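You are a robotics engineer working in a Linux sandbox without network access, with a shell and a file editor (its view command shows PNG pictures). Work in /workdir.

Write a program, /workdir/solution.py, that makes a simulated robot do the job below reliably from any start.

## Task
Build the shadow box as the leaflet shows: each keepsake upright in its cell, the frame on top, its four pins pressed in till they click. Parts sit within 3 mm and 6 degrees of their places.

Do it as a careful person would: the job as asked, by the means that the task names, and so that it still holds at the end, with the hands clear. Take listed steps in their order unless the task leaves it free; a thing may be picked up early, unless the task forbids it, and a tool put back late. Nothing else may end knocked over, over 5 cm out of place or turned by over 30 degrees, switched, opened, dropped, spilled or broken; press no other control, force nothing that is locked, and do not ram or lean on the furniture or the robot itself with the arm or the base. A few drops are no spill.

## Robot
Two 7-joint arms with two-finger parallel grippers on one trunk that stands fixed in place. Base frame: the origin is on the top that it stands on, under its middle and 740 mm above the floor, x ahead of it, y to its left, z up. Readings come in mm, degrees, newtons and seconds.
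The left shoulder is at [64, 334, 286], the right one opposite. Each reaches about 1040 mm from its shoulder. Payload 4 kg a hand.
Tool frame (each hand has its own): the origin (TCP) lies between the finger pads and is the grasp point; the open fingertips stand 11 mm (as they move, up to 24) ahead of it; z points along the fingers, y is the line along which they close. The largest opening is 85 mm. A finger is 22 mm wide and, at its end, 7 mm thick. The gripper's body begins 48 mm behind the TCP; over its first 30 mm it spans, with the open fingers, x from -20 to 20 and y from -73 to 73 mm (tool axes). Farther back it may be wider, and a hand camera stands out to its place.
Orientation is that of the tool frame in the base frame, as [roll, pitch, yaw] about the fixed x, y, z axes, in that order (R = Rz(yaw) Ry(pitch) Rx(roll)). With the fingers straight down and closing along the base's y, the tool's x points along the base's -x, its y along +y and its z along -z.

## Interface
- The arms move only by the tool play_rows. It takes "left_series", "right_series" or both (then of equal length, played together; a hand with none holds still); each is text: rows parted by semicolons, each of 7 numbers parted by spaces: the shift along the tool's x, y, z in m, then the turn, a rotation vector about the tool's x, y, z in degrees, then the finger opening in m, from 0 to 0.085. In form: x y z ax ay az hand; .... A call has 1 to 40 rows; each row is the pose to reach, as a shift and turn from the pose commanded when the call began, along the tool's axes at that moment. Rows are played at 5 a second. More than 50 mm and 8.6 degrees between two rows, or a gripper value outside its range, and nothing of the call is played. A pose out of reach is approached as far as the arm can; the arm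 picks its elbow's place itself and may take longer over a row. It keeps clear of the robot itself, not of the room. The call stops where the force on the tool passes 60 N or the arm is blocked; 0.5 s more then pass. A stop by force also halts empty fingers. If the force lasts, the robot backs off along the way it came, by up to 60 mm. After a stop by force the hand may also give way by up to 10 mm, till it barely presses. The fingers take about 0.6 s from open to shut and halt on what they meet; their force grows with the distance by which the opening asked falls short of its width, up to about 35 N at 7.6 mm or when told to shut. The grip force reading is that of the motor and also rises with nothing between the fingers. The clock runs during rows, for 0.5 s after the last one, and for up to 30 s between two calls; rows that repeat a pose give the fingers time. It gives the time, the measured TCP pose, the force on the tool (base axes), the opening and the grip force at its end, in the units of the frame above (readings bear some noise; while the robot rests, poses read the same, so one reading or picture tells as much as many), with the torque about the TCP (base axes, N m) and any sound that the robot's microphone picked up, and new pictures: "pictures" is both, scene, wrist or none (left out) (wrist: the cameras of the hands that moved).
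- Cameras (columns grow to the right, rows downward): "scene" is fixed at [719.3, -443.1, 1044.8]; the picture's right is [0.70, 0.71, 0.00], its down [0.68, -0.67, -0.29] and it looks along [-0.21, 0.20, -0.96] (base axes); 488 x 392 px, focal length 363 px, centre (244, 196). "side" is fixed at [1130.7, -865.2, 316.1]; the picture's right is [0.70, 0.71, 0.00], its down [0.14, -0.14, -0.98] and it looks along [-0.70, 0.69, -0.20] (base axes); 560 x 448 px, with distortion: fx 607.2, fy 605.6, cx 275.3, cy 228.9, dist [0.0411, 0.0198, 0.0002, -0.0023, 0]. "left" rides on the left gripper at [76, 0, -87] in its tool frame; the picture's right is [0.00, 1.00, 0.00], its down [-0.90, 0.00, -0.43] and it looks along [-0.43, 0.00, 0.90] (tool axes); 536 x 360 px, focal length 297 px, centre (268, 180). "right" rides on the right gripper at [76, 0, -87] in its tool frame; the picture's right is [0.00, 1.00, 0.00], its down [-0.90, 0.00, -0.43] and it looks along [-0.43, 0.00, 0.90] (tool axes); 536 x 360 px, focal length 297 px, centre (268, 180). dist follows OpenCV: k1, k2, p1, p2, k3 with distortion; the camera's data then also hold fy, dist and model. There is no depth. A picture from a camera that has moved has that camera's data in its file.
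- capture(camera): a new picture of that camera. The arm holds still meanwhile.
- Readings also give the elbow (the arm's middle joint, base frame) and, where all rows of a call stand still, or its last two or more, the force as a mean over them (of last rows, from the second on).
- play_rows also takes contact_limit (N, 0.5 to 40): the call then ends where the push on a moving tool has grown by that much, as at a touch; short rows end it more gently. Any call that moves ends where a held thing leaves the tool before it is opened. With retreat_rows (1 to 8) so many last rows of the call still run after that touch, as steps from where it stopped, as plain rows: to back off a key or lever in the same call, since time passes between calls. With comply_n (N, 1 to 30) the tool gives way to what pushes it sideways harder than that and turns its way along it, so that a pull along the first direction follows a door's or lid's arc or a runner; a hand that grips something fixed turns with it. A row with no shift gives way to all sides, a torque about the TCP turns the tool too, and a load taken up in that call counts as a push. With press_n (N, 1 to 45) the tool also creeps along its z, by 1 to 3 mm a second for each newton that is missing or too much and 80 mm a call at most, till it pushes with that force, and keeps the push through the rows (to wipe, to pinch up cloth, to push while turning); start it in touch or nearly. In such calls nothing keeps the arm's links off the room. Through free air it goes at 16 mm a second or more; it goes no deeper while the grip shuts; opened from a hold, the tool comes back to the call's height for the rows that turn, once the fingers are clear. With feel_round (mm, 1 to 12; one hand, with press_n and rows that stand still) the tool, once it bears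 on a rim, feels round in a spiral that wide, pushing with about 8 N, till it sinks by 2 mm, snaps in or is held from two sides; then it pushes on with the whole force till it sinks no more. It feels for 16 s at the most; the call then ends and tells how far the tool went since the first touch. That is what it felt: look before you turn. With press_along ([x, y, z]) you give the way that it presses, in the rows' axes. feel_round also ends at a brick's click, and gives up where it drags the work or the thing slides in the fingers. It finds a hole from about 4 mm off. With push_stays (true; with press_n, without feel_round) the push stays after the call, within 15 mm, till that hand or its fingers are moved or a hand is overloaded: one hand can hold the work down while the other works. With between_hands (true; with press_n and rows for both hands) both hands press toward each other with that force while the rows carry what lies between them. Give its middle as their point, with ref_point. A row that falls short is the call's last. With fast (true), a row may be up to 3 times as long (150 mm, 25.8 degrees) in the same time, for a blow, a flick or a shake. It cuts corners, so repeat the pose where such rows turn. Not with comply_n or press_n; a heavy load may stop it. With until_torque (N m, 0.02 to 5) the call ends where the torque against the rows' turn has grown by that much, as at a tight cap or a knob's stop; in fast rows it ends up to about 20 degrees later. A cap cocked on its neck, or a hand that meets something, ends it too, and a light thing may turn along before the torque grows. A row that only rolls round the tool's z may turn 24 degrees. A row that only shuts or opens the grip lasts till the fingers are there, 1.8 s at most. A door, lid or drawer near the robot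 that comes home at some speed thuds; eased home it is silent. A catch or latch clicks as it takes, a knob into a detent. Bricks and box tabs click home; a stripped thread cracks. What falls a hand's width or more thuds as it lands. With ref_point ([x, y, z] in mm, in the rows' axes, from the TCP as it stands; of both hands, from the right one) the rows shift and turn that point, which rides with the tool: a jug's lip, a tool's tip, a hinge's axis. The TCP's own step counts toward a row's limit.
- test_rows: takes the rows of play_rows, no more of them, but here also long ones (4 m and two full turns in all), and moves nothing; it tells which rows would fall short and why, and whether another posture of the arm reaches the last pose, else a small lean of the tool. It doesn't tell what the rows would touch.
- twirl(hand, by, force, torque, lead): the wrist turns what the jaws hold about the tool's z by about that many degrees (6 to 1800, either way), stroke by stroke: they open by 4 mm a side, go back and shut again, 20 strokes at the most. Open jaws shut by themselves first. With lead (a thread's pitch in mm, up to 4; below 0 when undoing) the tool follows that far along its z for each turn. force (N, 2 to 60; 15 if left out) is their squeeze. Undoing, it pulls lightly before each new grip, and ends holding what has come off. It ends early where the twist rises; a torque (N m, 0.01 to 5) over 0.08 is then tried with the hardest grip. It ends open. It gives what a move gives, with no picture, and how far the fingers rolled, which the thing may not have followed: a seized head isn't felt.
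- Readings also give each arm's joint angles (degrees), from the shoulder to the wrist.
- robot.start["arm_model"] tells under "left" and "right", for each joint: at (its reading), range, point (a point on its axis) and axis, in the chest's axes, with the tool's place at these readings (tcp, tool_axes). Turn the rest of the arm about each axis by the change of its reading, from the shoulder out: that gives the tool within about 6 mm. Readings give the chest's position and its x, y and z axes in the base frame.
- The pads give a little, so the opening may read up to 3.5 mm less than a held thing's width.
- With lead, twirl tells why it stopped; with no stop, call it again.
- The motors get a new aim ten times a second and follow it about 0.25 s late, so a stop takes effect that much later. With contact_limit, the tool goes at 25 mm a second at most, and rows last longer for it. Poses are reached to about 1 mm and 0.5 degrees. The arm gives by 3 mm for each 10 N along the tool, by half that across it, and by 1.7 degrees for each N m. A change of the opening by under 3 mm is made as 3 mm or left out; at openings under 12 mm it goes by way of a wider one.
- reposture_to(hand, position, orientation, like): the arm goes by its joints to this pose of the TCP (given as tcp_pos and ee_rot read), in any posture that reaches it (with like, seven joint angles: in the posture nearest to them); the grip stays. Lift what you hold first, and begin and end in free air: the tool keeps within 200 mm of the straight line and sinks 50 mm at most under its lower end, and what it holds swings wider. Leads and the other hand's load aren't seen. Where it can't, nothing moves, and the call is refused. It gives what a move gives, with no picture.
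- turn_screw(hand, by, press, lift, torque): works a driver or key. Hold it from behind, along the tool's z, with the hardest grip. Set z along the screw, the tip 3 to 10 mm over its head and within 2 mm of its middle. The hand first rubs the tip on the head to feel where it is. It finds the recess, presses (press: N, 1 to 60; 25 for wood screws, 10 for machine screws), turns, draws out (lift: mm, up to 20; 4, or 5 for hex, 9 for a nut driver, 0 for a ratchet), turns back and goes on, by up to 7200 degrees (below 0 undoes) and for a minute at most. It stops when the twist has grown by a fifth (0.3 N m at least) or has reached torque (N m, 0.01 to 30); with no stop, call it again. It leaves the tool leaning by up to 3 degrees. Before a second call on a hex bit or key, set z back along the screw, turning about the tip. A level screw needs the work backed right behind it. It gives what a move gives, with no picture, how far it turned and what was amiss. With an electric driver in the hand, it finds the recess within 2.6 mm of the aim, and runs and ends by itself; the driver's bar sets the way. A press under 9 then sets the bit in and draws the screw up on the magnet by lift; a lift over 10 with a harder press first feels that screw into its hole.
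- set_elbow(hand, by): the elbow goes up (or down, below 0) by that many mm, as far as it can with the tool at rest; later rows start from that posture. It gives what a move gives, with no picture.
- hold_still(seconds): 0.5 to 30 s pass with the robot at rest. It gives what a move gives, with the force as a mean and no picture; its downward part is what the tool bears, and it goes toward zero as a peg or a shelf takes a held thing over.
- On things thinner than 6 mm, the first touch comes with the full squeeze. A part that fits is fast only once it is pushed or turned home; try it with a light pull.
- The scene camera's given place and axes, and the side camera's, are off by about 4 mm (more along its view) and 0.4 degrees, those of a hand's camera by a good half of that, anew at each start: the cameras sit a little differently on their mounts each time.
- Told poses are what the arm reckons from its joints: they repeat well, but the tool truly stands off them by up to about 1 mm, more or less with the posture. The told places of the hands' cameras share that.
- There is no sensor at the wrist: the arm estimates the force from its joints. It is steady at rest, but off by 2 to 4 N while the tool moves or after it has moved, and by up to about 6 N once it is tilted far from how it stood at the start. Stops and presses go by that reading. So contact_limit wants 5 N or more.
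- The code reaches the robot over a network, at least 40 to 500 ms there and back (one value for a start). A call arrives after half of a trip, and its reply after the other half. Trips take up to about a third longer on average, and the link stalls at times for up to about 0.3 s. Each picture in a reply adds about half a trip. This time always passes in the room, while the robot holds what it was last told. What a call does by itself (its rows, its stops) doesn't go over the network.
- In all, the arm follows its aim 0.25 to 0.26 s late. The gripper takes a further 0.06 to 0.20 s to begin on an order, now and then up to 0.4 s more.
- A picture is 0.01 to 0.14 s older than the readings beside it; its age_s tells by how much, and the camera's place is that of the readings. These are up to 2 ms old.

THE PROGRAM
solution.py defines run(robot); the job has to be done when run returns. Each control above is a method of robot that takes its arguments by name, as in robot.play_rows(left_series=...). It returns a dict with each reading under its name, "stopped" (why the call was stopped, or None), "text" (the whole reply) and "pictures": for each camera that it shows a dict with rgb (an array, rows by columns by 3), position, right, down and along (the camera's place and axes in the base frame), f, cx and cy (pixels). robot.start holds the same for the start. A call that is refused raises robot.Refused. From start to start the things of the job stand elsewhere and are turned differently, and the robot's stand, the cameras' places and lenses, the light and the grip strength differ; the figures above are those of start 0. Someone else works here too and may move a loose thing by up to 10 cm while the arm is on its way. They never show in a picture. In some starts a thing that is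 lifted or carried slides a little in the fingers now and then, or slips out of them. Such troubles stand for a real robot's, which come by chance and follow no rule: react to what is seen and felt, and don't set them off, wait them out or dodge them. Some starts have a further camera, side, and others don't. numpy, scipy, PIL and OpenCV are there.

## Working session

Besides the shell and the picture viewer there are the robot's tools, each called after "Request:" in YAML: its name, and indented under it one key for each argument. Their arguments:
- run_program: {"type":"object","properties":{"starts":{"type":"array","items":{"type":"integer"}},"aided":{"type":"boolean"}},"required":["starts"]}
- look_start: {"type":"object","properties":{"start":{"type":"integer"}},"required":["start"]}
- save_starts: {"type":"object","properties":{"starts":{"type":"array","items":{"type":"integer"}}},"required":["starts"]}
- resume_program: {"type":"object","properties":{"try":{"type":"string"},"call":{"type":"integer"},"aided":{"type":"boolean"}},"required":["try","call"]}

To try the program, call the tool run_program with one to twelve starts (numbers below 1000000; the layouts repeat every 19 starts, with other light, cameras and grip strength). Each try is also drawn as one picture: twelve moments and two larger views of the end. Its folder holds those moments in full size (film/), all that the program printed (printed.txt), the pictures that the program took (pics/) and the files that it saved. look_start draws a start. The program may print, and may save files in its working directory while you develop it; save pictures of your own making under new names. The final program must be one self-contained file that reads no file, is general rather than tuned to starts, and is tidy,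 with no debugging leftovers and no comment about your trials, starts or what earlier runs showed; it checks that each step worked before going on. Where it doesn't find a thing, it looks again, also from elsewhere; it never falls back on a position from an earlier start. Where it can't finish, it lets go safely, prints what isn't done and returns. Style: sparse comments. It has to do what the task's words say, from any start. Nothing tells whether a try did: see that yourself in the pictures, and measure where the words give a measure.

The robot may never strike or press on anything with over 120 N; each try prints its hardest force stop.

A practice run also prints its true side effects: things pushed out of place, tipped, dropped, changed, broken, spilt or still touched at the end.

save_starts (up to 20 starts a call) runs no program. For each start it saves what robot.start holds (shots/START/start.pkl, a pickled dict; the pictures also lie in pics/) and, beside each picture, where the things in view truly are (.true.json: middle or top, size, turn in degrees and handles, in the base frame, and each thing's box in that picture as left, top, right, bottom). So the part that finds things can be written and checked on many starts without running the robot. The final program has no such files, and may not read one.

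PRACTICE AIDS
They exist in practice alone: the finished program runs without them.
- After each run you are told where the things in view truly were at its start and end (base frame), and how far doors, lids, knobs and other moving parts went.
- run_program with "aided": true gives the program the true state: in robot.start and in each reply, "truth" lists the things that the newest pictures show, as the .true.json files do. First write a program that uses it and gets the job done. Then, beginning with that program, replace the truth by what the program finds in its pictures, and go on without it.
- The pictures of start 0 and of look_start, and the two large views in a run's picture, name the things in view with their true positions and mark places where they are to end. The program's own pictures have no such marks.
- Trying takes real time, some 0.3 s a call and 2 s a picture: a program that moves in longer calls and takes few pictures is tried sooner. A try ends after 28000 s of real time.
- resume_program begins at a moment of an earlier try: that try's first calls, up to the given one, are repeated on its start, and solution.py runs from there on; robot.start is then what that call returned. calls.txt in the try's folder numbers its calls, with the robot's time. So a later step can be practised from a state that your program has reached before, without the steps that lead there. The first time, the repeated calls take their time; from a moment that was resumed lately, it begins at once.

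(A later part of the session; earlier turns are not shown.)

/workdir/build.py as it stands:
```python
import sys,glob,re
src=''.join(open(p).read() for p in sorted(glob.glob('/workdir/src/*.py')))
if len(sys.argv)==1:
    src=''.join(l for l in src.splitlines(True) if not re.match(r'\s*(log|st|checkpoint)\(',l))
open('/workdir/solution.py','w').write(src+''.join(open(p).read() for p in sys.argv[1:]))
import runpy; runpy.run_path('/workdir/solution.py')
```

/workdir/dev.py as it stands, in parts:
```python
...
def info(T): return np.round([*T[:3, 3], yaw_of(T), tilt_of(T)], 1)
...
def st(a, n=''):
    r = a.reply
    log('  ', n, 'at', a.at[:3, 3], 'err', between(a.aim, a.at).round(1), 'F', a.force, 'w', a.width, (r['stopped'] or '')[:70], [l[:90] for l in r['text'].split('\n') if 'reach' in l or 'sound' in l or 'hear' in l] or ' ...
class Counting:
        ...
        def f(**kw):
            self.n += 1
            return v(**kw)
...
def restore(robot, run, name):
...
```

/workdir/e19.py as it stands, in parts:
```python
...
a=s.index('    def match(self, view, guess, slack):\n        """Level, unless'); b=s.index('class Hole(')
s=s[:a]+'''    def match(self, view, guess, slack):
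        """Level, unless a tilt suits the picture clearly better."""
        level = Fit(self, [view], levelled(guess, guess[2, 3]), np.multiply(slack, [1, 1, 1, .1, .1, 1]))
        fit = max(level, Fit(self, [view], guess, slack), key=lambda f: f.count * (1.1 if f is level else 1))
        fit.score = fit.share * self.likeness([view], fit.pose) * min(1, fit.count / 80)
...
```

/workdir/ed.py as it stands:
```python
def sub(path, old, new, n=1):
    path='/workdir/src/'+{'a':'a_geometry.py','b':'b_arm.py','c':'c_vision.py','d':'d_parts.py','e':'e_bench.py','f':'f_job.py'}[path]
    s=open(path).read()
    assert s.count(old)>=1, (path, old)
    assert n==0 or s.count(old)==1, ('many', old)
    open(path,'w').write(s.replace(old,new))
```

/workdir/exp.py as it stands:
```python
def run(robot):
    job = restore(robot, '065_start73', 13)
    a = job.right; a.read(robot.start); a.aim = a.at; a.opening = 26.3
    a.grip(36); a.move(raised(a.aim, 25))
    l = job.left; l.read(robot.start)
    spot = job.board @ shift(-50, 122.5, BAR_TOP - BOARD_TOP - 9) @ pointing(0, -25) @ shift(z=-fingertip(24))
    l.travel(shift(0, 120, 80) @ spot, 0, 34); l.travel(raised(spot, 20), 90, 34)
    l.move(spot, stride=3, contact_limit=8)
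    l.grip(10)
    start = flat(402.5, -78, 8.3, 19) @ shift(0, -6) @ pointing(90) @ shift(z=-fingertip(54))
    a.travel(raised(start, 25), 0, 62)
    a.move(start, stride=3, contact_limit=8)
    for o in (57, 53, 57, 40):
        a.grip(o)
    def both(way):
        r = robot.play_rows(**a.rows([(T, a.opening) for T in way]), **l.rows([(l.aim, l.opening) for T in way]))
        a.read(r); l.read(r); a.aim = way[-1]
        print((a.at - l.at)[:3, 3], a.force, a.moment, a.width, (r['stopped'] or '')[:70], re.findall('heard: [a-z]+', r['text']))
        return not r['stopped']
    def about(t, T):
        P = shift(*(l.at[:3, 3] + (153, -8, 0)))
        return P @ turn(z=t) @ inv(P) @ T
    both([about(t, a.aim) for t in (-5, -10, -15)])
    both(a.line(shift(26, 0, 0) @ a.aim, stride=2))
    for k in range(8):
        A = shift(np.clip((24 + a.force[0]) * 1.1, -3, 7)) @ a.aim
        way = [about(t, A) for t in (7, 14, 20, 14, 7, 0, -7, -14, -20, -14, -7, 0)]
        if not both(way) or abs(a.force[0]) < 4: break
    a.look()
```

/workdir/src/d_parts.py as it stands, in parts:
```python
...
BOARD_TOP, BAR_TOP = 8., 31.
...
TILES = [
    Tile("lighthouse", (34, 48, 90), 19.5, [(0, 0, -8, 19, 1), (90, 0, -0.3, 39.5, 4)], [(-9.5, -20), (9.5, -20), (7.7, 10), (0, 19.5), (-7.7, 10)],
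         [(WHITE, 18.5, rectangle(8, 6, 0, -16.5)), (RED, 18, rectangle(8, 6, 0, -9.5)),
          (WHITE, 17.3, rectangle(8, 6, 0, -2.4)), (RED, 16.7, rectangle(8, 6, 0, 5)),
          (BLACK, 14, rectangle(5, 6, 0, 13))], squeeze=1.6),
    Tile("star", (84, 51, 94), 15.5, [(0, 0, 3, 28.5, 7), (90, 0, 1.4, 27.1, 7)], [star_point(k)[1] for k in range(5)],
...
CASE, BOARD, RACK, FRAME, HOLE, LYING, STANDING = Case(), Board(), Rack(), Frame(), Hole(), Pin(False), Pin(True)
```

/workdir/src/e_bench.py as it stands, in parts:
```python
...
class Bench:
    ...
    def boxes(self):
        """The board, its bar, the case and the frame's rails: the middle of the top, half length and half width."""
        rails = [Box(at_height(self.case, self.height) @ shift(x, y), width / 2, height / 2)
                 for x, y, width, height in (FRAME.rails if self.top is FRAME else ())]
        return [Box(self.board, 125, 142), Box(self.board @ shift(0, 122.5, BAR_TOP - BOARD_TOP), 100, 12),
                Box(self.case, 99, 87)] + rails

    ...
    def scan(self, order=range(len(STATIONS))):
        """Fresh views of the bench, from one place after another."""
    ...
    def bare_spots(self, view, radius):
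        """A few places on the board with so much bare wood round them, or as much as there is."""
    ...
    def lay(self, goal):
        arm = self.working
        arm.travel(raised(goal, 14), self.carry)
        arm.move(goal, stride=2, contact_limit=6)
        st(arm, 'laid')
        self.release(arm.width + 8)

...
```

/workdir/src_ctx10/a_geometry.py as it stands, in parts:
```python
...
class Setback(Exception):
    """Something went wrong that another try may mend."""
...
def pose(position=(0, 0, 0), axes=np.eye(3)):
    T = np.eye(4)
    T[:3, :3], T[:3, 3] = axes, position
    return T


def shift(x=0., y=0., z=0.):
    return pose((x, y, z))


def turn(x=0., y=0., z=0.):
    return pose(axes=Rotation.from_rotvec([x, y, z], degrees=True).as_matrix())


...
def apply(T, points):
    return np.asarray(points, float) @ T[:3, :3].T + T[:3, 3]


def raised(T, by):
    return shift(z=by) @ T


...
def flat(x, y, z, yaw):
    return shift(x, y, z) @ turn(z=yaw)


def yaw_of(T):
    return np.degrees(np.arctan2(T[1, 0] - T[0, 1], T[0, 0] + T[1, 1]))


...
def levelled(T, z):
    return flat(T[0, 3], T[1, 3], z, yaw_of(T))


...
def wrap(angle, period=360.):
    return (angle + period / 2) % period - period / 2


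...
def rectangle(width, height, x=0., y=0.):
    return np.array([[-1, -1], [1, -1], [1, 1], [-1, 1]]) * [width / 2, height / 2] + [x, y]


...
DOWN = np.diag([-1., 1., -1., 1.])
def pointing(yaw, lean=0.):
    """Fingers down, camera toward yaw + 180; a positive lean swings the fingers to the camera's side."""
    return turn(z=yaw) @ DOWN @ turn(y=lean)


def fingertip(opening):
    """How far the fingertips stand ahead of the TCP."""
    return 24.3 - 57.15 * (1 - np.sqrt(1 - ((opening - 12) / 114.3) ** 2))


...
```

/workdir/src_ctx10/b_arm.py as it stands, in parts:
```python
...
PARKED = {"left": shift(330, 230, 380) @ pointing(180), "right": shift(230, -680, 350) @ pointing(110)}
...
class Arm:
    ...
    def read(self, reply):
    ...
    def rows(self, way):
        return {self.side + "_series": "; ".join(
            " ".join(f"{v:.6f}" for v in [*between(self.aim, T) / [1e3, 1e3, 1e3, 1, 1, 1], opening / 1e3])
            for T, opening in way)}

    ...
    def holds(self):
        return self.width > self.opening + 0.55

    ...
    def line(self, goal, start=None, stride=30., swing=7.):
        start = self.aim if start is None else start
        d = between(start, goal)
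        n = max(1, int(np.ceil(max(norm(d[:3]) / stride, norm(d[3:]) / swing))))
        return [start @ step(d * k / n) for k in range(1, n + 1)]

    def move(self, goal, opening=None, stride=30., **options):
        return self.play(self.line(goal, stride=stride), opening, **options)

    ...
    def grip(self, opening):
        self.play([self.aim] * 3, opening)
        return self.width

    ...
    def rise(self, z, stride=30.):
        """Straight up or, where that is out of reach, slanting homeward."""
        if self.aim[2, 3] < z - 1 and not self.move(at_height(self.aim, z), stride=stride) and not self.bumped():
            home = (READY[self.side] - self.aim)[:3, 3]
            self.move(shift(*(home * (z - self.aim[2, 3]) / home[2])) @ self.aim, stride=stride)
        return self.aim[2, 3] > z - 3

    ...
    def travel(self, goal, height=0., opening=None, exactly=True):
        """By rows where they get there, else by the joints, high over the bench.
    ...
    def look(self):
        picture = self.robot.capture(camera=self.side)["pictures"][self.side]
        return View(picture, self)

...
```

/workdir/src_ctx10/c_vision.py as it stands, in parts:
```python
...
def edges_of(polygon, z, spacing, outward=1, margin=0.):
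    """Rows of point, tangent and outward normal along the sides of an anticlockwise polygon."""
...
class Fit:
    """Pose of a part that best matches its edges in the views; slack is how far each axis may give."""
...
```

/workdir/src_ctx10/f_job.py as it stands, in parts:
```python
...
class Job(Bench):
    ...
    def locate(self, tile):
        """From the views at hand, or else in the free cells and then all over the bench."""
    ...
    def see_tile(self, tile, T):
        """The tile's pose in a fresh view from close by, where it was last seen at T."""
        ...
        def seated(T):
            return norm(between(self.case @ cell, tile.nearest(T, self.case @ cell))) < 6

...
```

Request:
resume_program:
  try: "065_start73"
  call: 233

```text
start 73: the program ran to its end; ended at 494 s after 21 calls; force stops 0; side effects: tile board is still touched; sb star is still touched; picture: runs/079_start73/film.png
truly, at the start (base frame, mm): keepsake case middle [563.0, -182.0, 18.0], turned -2.0 degrees; lighthouse tile middle [298.0, -205.0, 19.0], turned -3.0 degrees; star tile middle [402.0, -76.0, 19.0], turned 19.0 degrees; boat tile middle [192.0, -304.0, 18.0], turned -64.0 degrees; compass tile middle [266.0, -115.0, 17.0], turned -31.0 degrees; heart tile middle [383.0, -282.0, 18.0], turned 2.0 degrees; bottle tile middle [310.0, 5.0, 10.0], turned -103.0 degrees; house tile middle [310.0, -307.0, 18.0], turned 93.0 degrees; photo tile middle [407.0, -205.0, 17.0], turned -176.0 degrees; spool tile middle [213.0, -205.0, 20.0], turned 0.0 degrees; long divider middle [792.0, -318.0, 17.0], turned 0.0 degrees; short divider middle [792.0, -252.0, 17.0], turned 0.0 degrees; long divider middle [792.0, -285.0, 17.0], turned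 0.0 degrees; short divider middle [792.0, -219.0, 17.0], turned 0.0 degrees; glazed frame middle [793.0, -108.0, 20.0], turned 0.0 degrees; corner pin middle [168.0, -72.0, 9.0], turned 176.0 degrees
truly, at the end (base frame, mm): keepsake case middle [567.0, -186.0, 18.0], turned -1.0 degrees; lighthouse tile middle [510.0, -135.0, 17.0], turned -1.0 degrees; star tile middle [419.0, -64.0, 19.0], turned 18.0 degrees; boat tile middle [220.0, -301.0, 17.0], turned -60.0 degrees; compass tile middle [284.0, -107.0, 16.0], turned -27.0 degrees; heart tile middle [418.0, -262.0, 17.0], turned 8.0 degrees; bottle tile middle [309.0, 11.0, 10.0], turned -97.0 degrees; house tile middle [344.0, -294.0, 18.0], turned 99.0 degrees; photo tile middle [429.0, -184.0, 17.0], turned 179.0 degrees; spool tile middle [236.0, -201.0, 20.0], turned 3.0 degrees; long divider middle [567.0, -212.0, 19.0], turned -1.0 degrees; short divider middle [597.0, -187.0, 19.0], turned 89.0 degrees; long divider middle [568.0, -161.0, 19.0], turned -1.0 degrees; short divider middle [538.0, -186.0, 19.0], turned 89.0 degrees; glazed frame middle [793.0, -109.0, 20.0], turned 0.0 degrees; corner pin middle [163.0, -73.0, 6.0], turned -94.0 degrees
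[162.6 -41.3 -13.6] [ 3.5 -4.8  1. ] [0.22 0.88 1.35] 56.4  []
[163.3 -37.6 -14.9] [-20.6  -1.7   4.9] [-0.22 -0.64  1.3 ] 56.4  []
[170.8 -38.4 -15.7] [-14.1  -1.8   2.6] [0.05 0.65 0.39] 56.8  []
[164.1 -50.2 -12.2] [-0.8 -0.1  1. ] [-0.03  0.13  0.16] 40.0 stopped in row 10 (right hand): the held thing left the tool; the comm []
```

```bash
cd /workdir && python3 - <<'E'
s=open('exp.py').read()
i=s.index("    both([about(t, a.aim) for t in (-5")
s=s[:i]+'''    for k in range(7):
        A = shift(np.clip((14 + a.force[0]) * 1.1, -3, 12), np.clip(a.force[1], -4, 4)) @ a.aim
        if not both([about(t, A) for t in (0, 4, 8, 12)]): break
    a.look()
'''
s=s.replace("def both(way):","def both(way):\n        way = a.line(way[0], stride=3) + way[1:]")
open('exp.py','w').write(s)
E
python3 build.py dev.py exp.py
```

```text
(no output)
```

Request:
resume_program:
  try: "065_start73"
  call: 233

```text
start 73: the program ran to its end; ended at 494 s after 23 calls; force stops 0; side effects: tile board is still touched; sb star is still touched; picture: runs/080_start73/film.png
truly, at the start (base frame, mm): keepsake case middle [563.0, -182.0, 18.0], turned -2.0 degrees; lighthouse tile middle [298.0, -205.0, 19.0], turned -3.0 degrees; star tile middle [402.0, -76.0, 19.0], turned 19.0 degrees; boat tile middle [192.0, -304.0, 18.0], turned -64.0 degrees; compass tile middle [266.0, -115.0, 17.0], turned -31.0 degrees; heart tile middle [383.0, -282.0, 18.0], turned 2.0 degrees; bottle tile middle [310.0, 5.0, 10.0], turned -103.0 degrees; house tile middle [310.0, -307.0, 18.0], turned 93.0 degrees; photo tile middle [407.0, -205.0, 17.0], turned -176.0 degrees; spool tile middle [213.0, -205.0, 20.0], turned 0.0 degrees; long divider middle [792.0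, -318.0, 17.0], turned 0.0 degrees; short divider middle [792.0, -252.0, 17.0], turned 0.0 degrees; long divider middle [792.0, -285.0, 17.0], turned 0.0 degrees; short divider middle [792.0, -219.0, 17.0], turned 0.0 degrees; glazed frame middle [793.0, -108.0, 20.0], turned 0.0 degrees; corner pin middle [168.0, -72.0, 9.0], turned 176.0 degrees
truly, at the end (base frame, mm): keepsake case middle [576.0, -183.0, 18.0], turned 1.0 degrees; lighthouse tile middle [517.0, -134.0, 17.0], turned 2.0 degrees; star tile middle [414.0, -46.0, 20.0], turned 44.0 degrees; boat tile middle [227.0, -306.0, 18.0], turned -56.0 degrees; compass tile middle [277.0, -105.0, 16.0], turned -24.0 degrees; heart tile middle [415.0, -255.0, 17.0], turned 10.0 degrees; bottle tile middle [307.0, 17.0, 10.0], turned -91.0 degrees; house tile middle [346.0, -290.0, 18.0], turned 102.0 degrees; photo tile middle [429.0, -174.0, 17.0], turned -169.0 degrees; spool tile middle [236.0, -203.0, 20.0], turned 8.0 degrees; long divider middle [577.0, -208.0, 19.0], turned 1.0 degrees; short divider middle [606.0, -182.0, 19.0], turned 91.0 degrees; long divider middle [576.0, -158.0, 19.0], turned 1.0 degrees; short divider middle [547.0, -184.0, 19.0], turned 91.0 degrees; glazed frame middle [793.0, -109.0, 20.0], turned 0.0 degrees; corner pin middle [165.0, -75.0, 6.0], turned -103.0 degrees
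[172.1 -24.9 -15.7] [-9.   3.5  3.5] [-0.18  0.46 -1.02] 54.8  []
[176.9 -15.9 -15.9] [-10.8   3.1   1.7] [-0.18  0.01 -1.3 ] 55.6  []
[181.4  -7.9 -16.5] [-11.8   0.5   2.2] [ 0.15 -0.27 -1.58] 57.6  []
[187.2  -1.7 -17.3] [-6.9 -0.3  0.4] [-0.08 -0.14 -1.01] 59.6  []
[194.8   4.8 -16.5] [-2.6 -4.6  2. ] [-0.72 -0.39  0.16] 56.8  []
[204.1   1.2 -12.9] [ 3.3 -4.7 -5.4] [-0.55 -1.04  0.41] 40.4 stopped in row 1 (right hand): the held thing left the tool; the comma []
```

```bash
cd /workdir && python3 - <<'E'
s=open('exp.py').read()
i=s.index("    def both(way):")
s=s[:i]+'''    def both(way, B):
        way = a.line(way[0], stride=3) + way[1:]
        r = robot.play_rows(**a.rows([(T, a.opening) for T in way]), **l.rows([(T, l.opening) for T in (l.line(B, stride=3) + [B] * 40)[:len(way)]]))
        a.read(r); l.read(r); a.aim, l.aim = way[-1], B
        print(a.at[:3, 3], l.at[:3, 3], a.force, a.moment, a.width, (r['stopped'] or '')[:70], re.findall('heard: [a-z]+', r['text']))
        return not r['stopped']
    def about(t, T):
        P = shift(*(l.at[:3, 3] + (153, -8, 0)))
        return P @ turn(z=t) @ inv(P) @ T
    both([raised(about(t, a.aim), -3) for t in (0, -5, -10)], l.aim)
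    both([shift(16) @ a.aim] * 8, shift(-22) @ l.aim)
    for k in range(12):
        d = np.clip((24 + a.force[0]) * 1.1, -3, 7)
        A = shift(d * 0.7, 0, np.clip((a.force[2] - 9) / 3, -1, 1)) @ a.aim
        way = [about(t, A) for t in (0, 8, 16, 22, 16, 8, 0, -8, -16, -22, -16, -8, 0)]
        if not both(way, shift(-0.3 * d) @ l.aim) or abs(a.force[0]) < 4: break
    a.look()
'''
open('exp.py','w').write(s)
E
python3 build.py dev.py exp.py
```

```text
(no output)
```

Request:
resume_program:
  try: "065_start73"
  call: 233

```text
start 73: the program ran to its end; ended at 492 s after 20 calls; force stops 0; side effects: tile board is still touched; picture: runs/081_start73/film.png
truly, at the start (base frame, mm): keepsake case middle [563.0, -182.0, 18.0], turned -2.0 degrees; lighthouse tile middle [298.0, -205.0, 19.0], turned -3.0 degrees; star tile middle [402.0, -76.0, 19.0], turned 19.0 degrees; boat tile middle [192.0, -304.0, 18.0], turned -64.0 degrees; compass tile middle [266.0, -115.0, 17.0], turned -31.0 degrees; heart tile middle [383.0, -282.0, 18.0], turned 2.0 degrees; bottle tile middle [310.0, 5.0, 10.0], turned -103.0 degrees; house tile middle [310.0, -307.0, 18.0], turned 93.0 degrees; photo tile middle [407.0, -205.0, 17.0], turned -176.0 degrees; spool tile middle [213.0, -205.0, 20.0], turned 0.0 degrees; long divider middle [792.0, -318.0, 17.0], turned 0.0 degrees; short divider middle [792.0, -252.0, 17.0], turned 0.0 degrees; long divider middle [792.0, -285.0, 17.0], turned 0.0 degrees; short divider middle [792.0, -219.0, 17.0], turned 0.0 degrees; glazed frame middle [793.0, -108.0, 20.0], turned 0.0 degrees; corner pin middle [168.0, -72.0, 9.0], turned 176.0 degrees
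truly, at the end (base frame, mm): keepsake case middle [565.0, -188.0, 18.0], turned -2.0 degrees; lighthouse tile middle [509.0, -136.0, 17.0], turned -2.0 degrees; star tile middle [401.0, -58.0, 19.0], turned 26.0 degrees; boat tile middle [209.0, -304.0, 18.0], turned -58.0 degrees; compass tile middle [267.0, -108.0, 17.0], turned -25.0 degrees; heart tile middle [405.0, -259.0, 18.0], turned 9.0 degrees; bottle tile middle [309.0, 11.0, 10.0], turned -98.0 degrees; house tile middle [331.0, -295.0, 18.0], turned 100.0 degrees; photo tile middle [420.0, -179.0, 17.0], turned -168.0 degrees; spool tile middle [222.0, -203.0, 20.0], turned 6.0 degrees; long divider middle [564.0, -214.0, 19.0], turned -2.0 degrees; short divider middle [594.0, -190.0, 19.0], turned 88.0 degrees; long divider middle [566.0, -163.0, 19.0], turned -2.0 degrees; short divider middle [535.0, -187.0, 19.0], turned 88.0 degrees; glazed frame middle [793.0, -109.0, 20.0], turned 0.0 degrees; corner pin middle [166.0, -83.0, 9.0], turned -120.0 degrees
[400.9 -87.2  27.8] [236.3 -49.3  42.8] [ 4.  -5.   4.4] [0.06 0.66 0.99] 55.2  []
[399.1 -83.7  27.3] [230.3 -49.4  43. ] [-23.9  -0.7  13.4] [-0.09  0.09  0.9 ] 55.6  []
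[404.8 -87.8  29.6] [228.3 -48.2  43.7] [-1.8 -3.3  1.8] [ 0.05 -0.17  0.05] 40.8 stopped in row 13 (right hand): the held thing left the tool; the comm []
```

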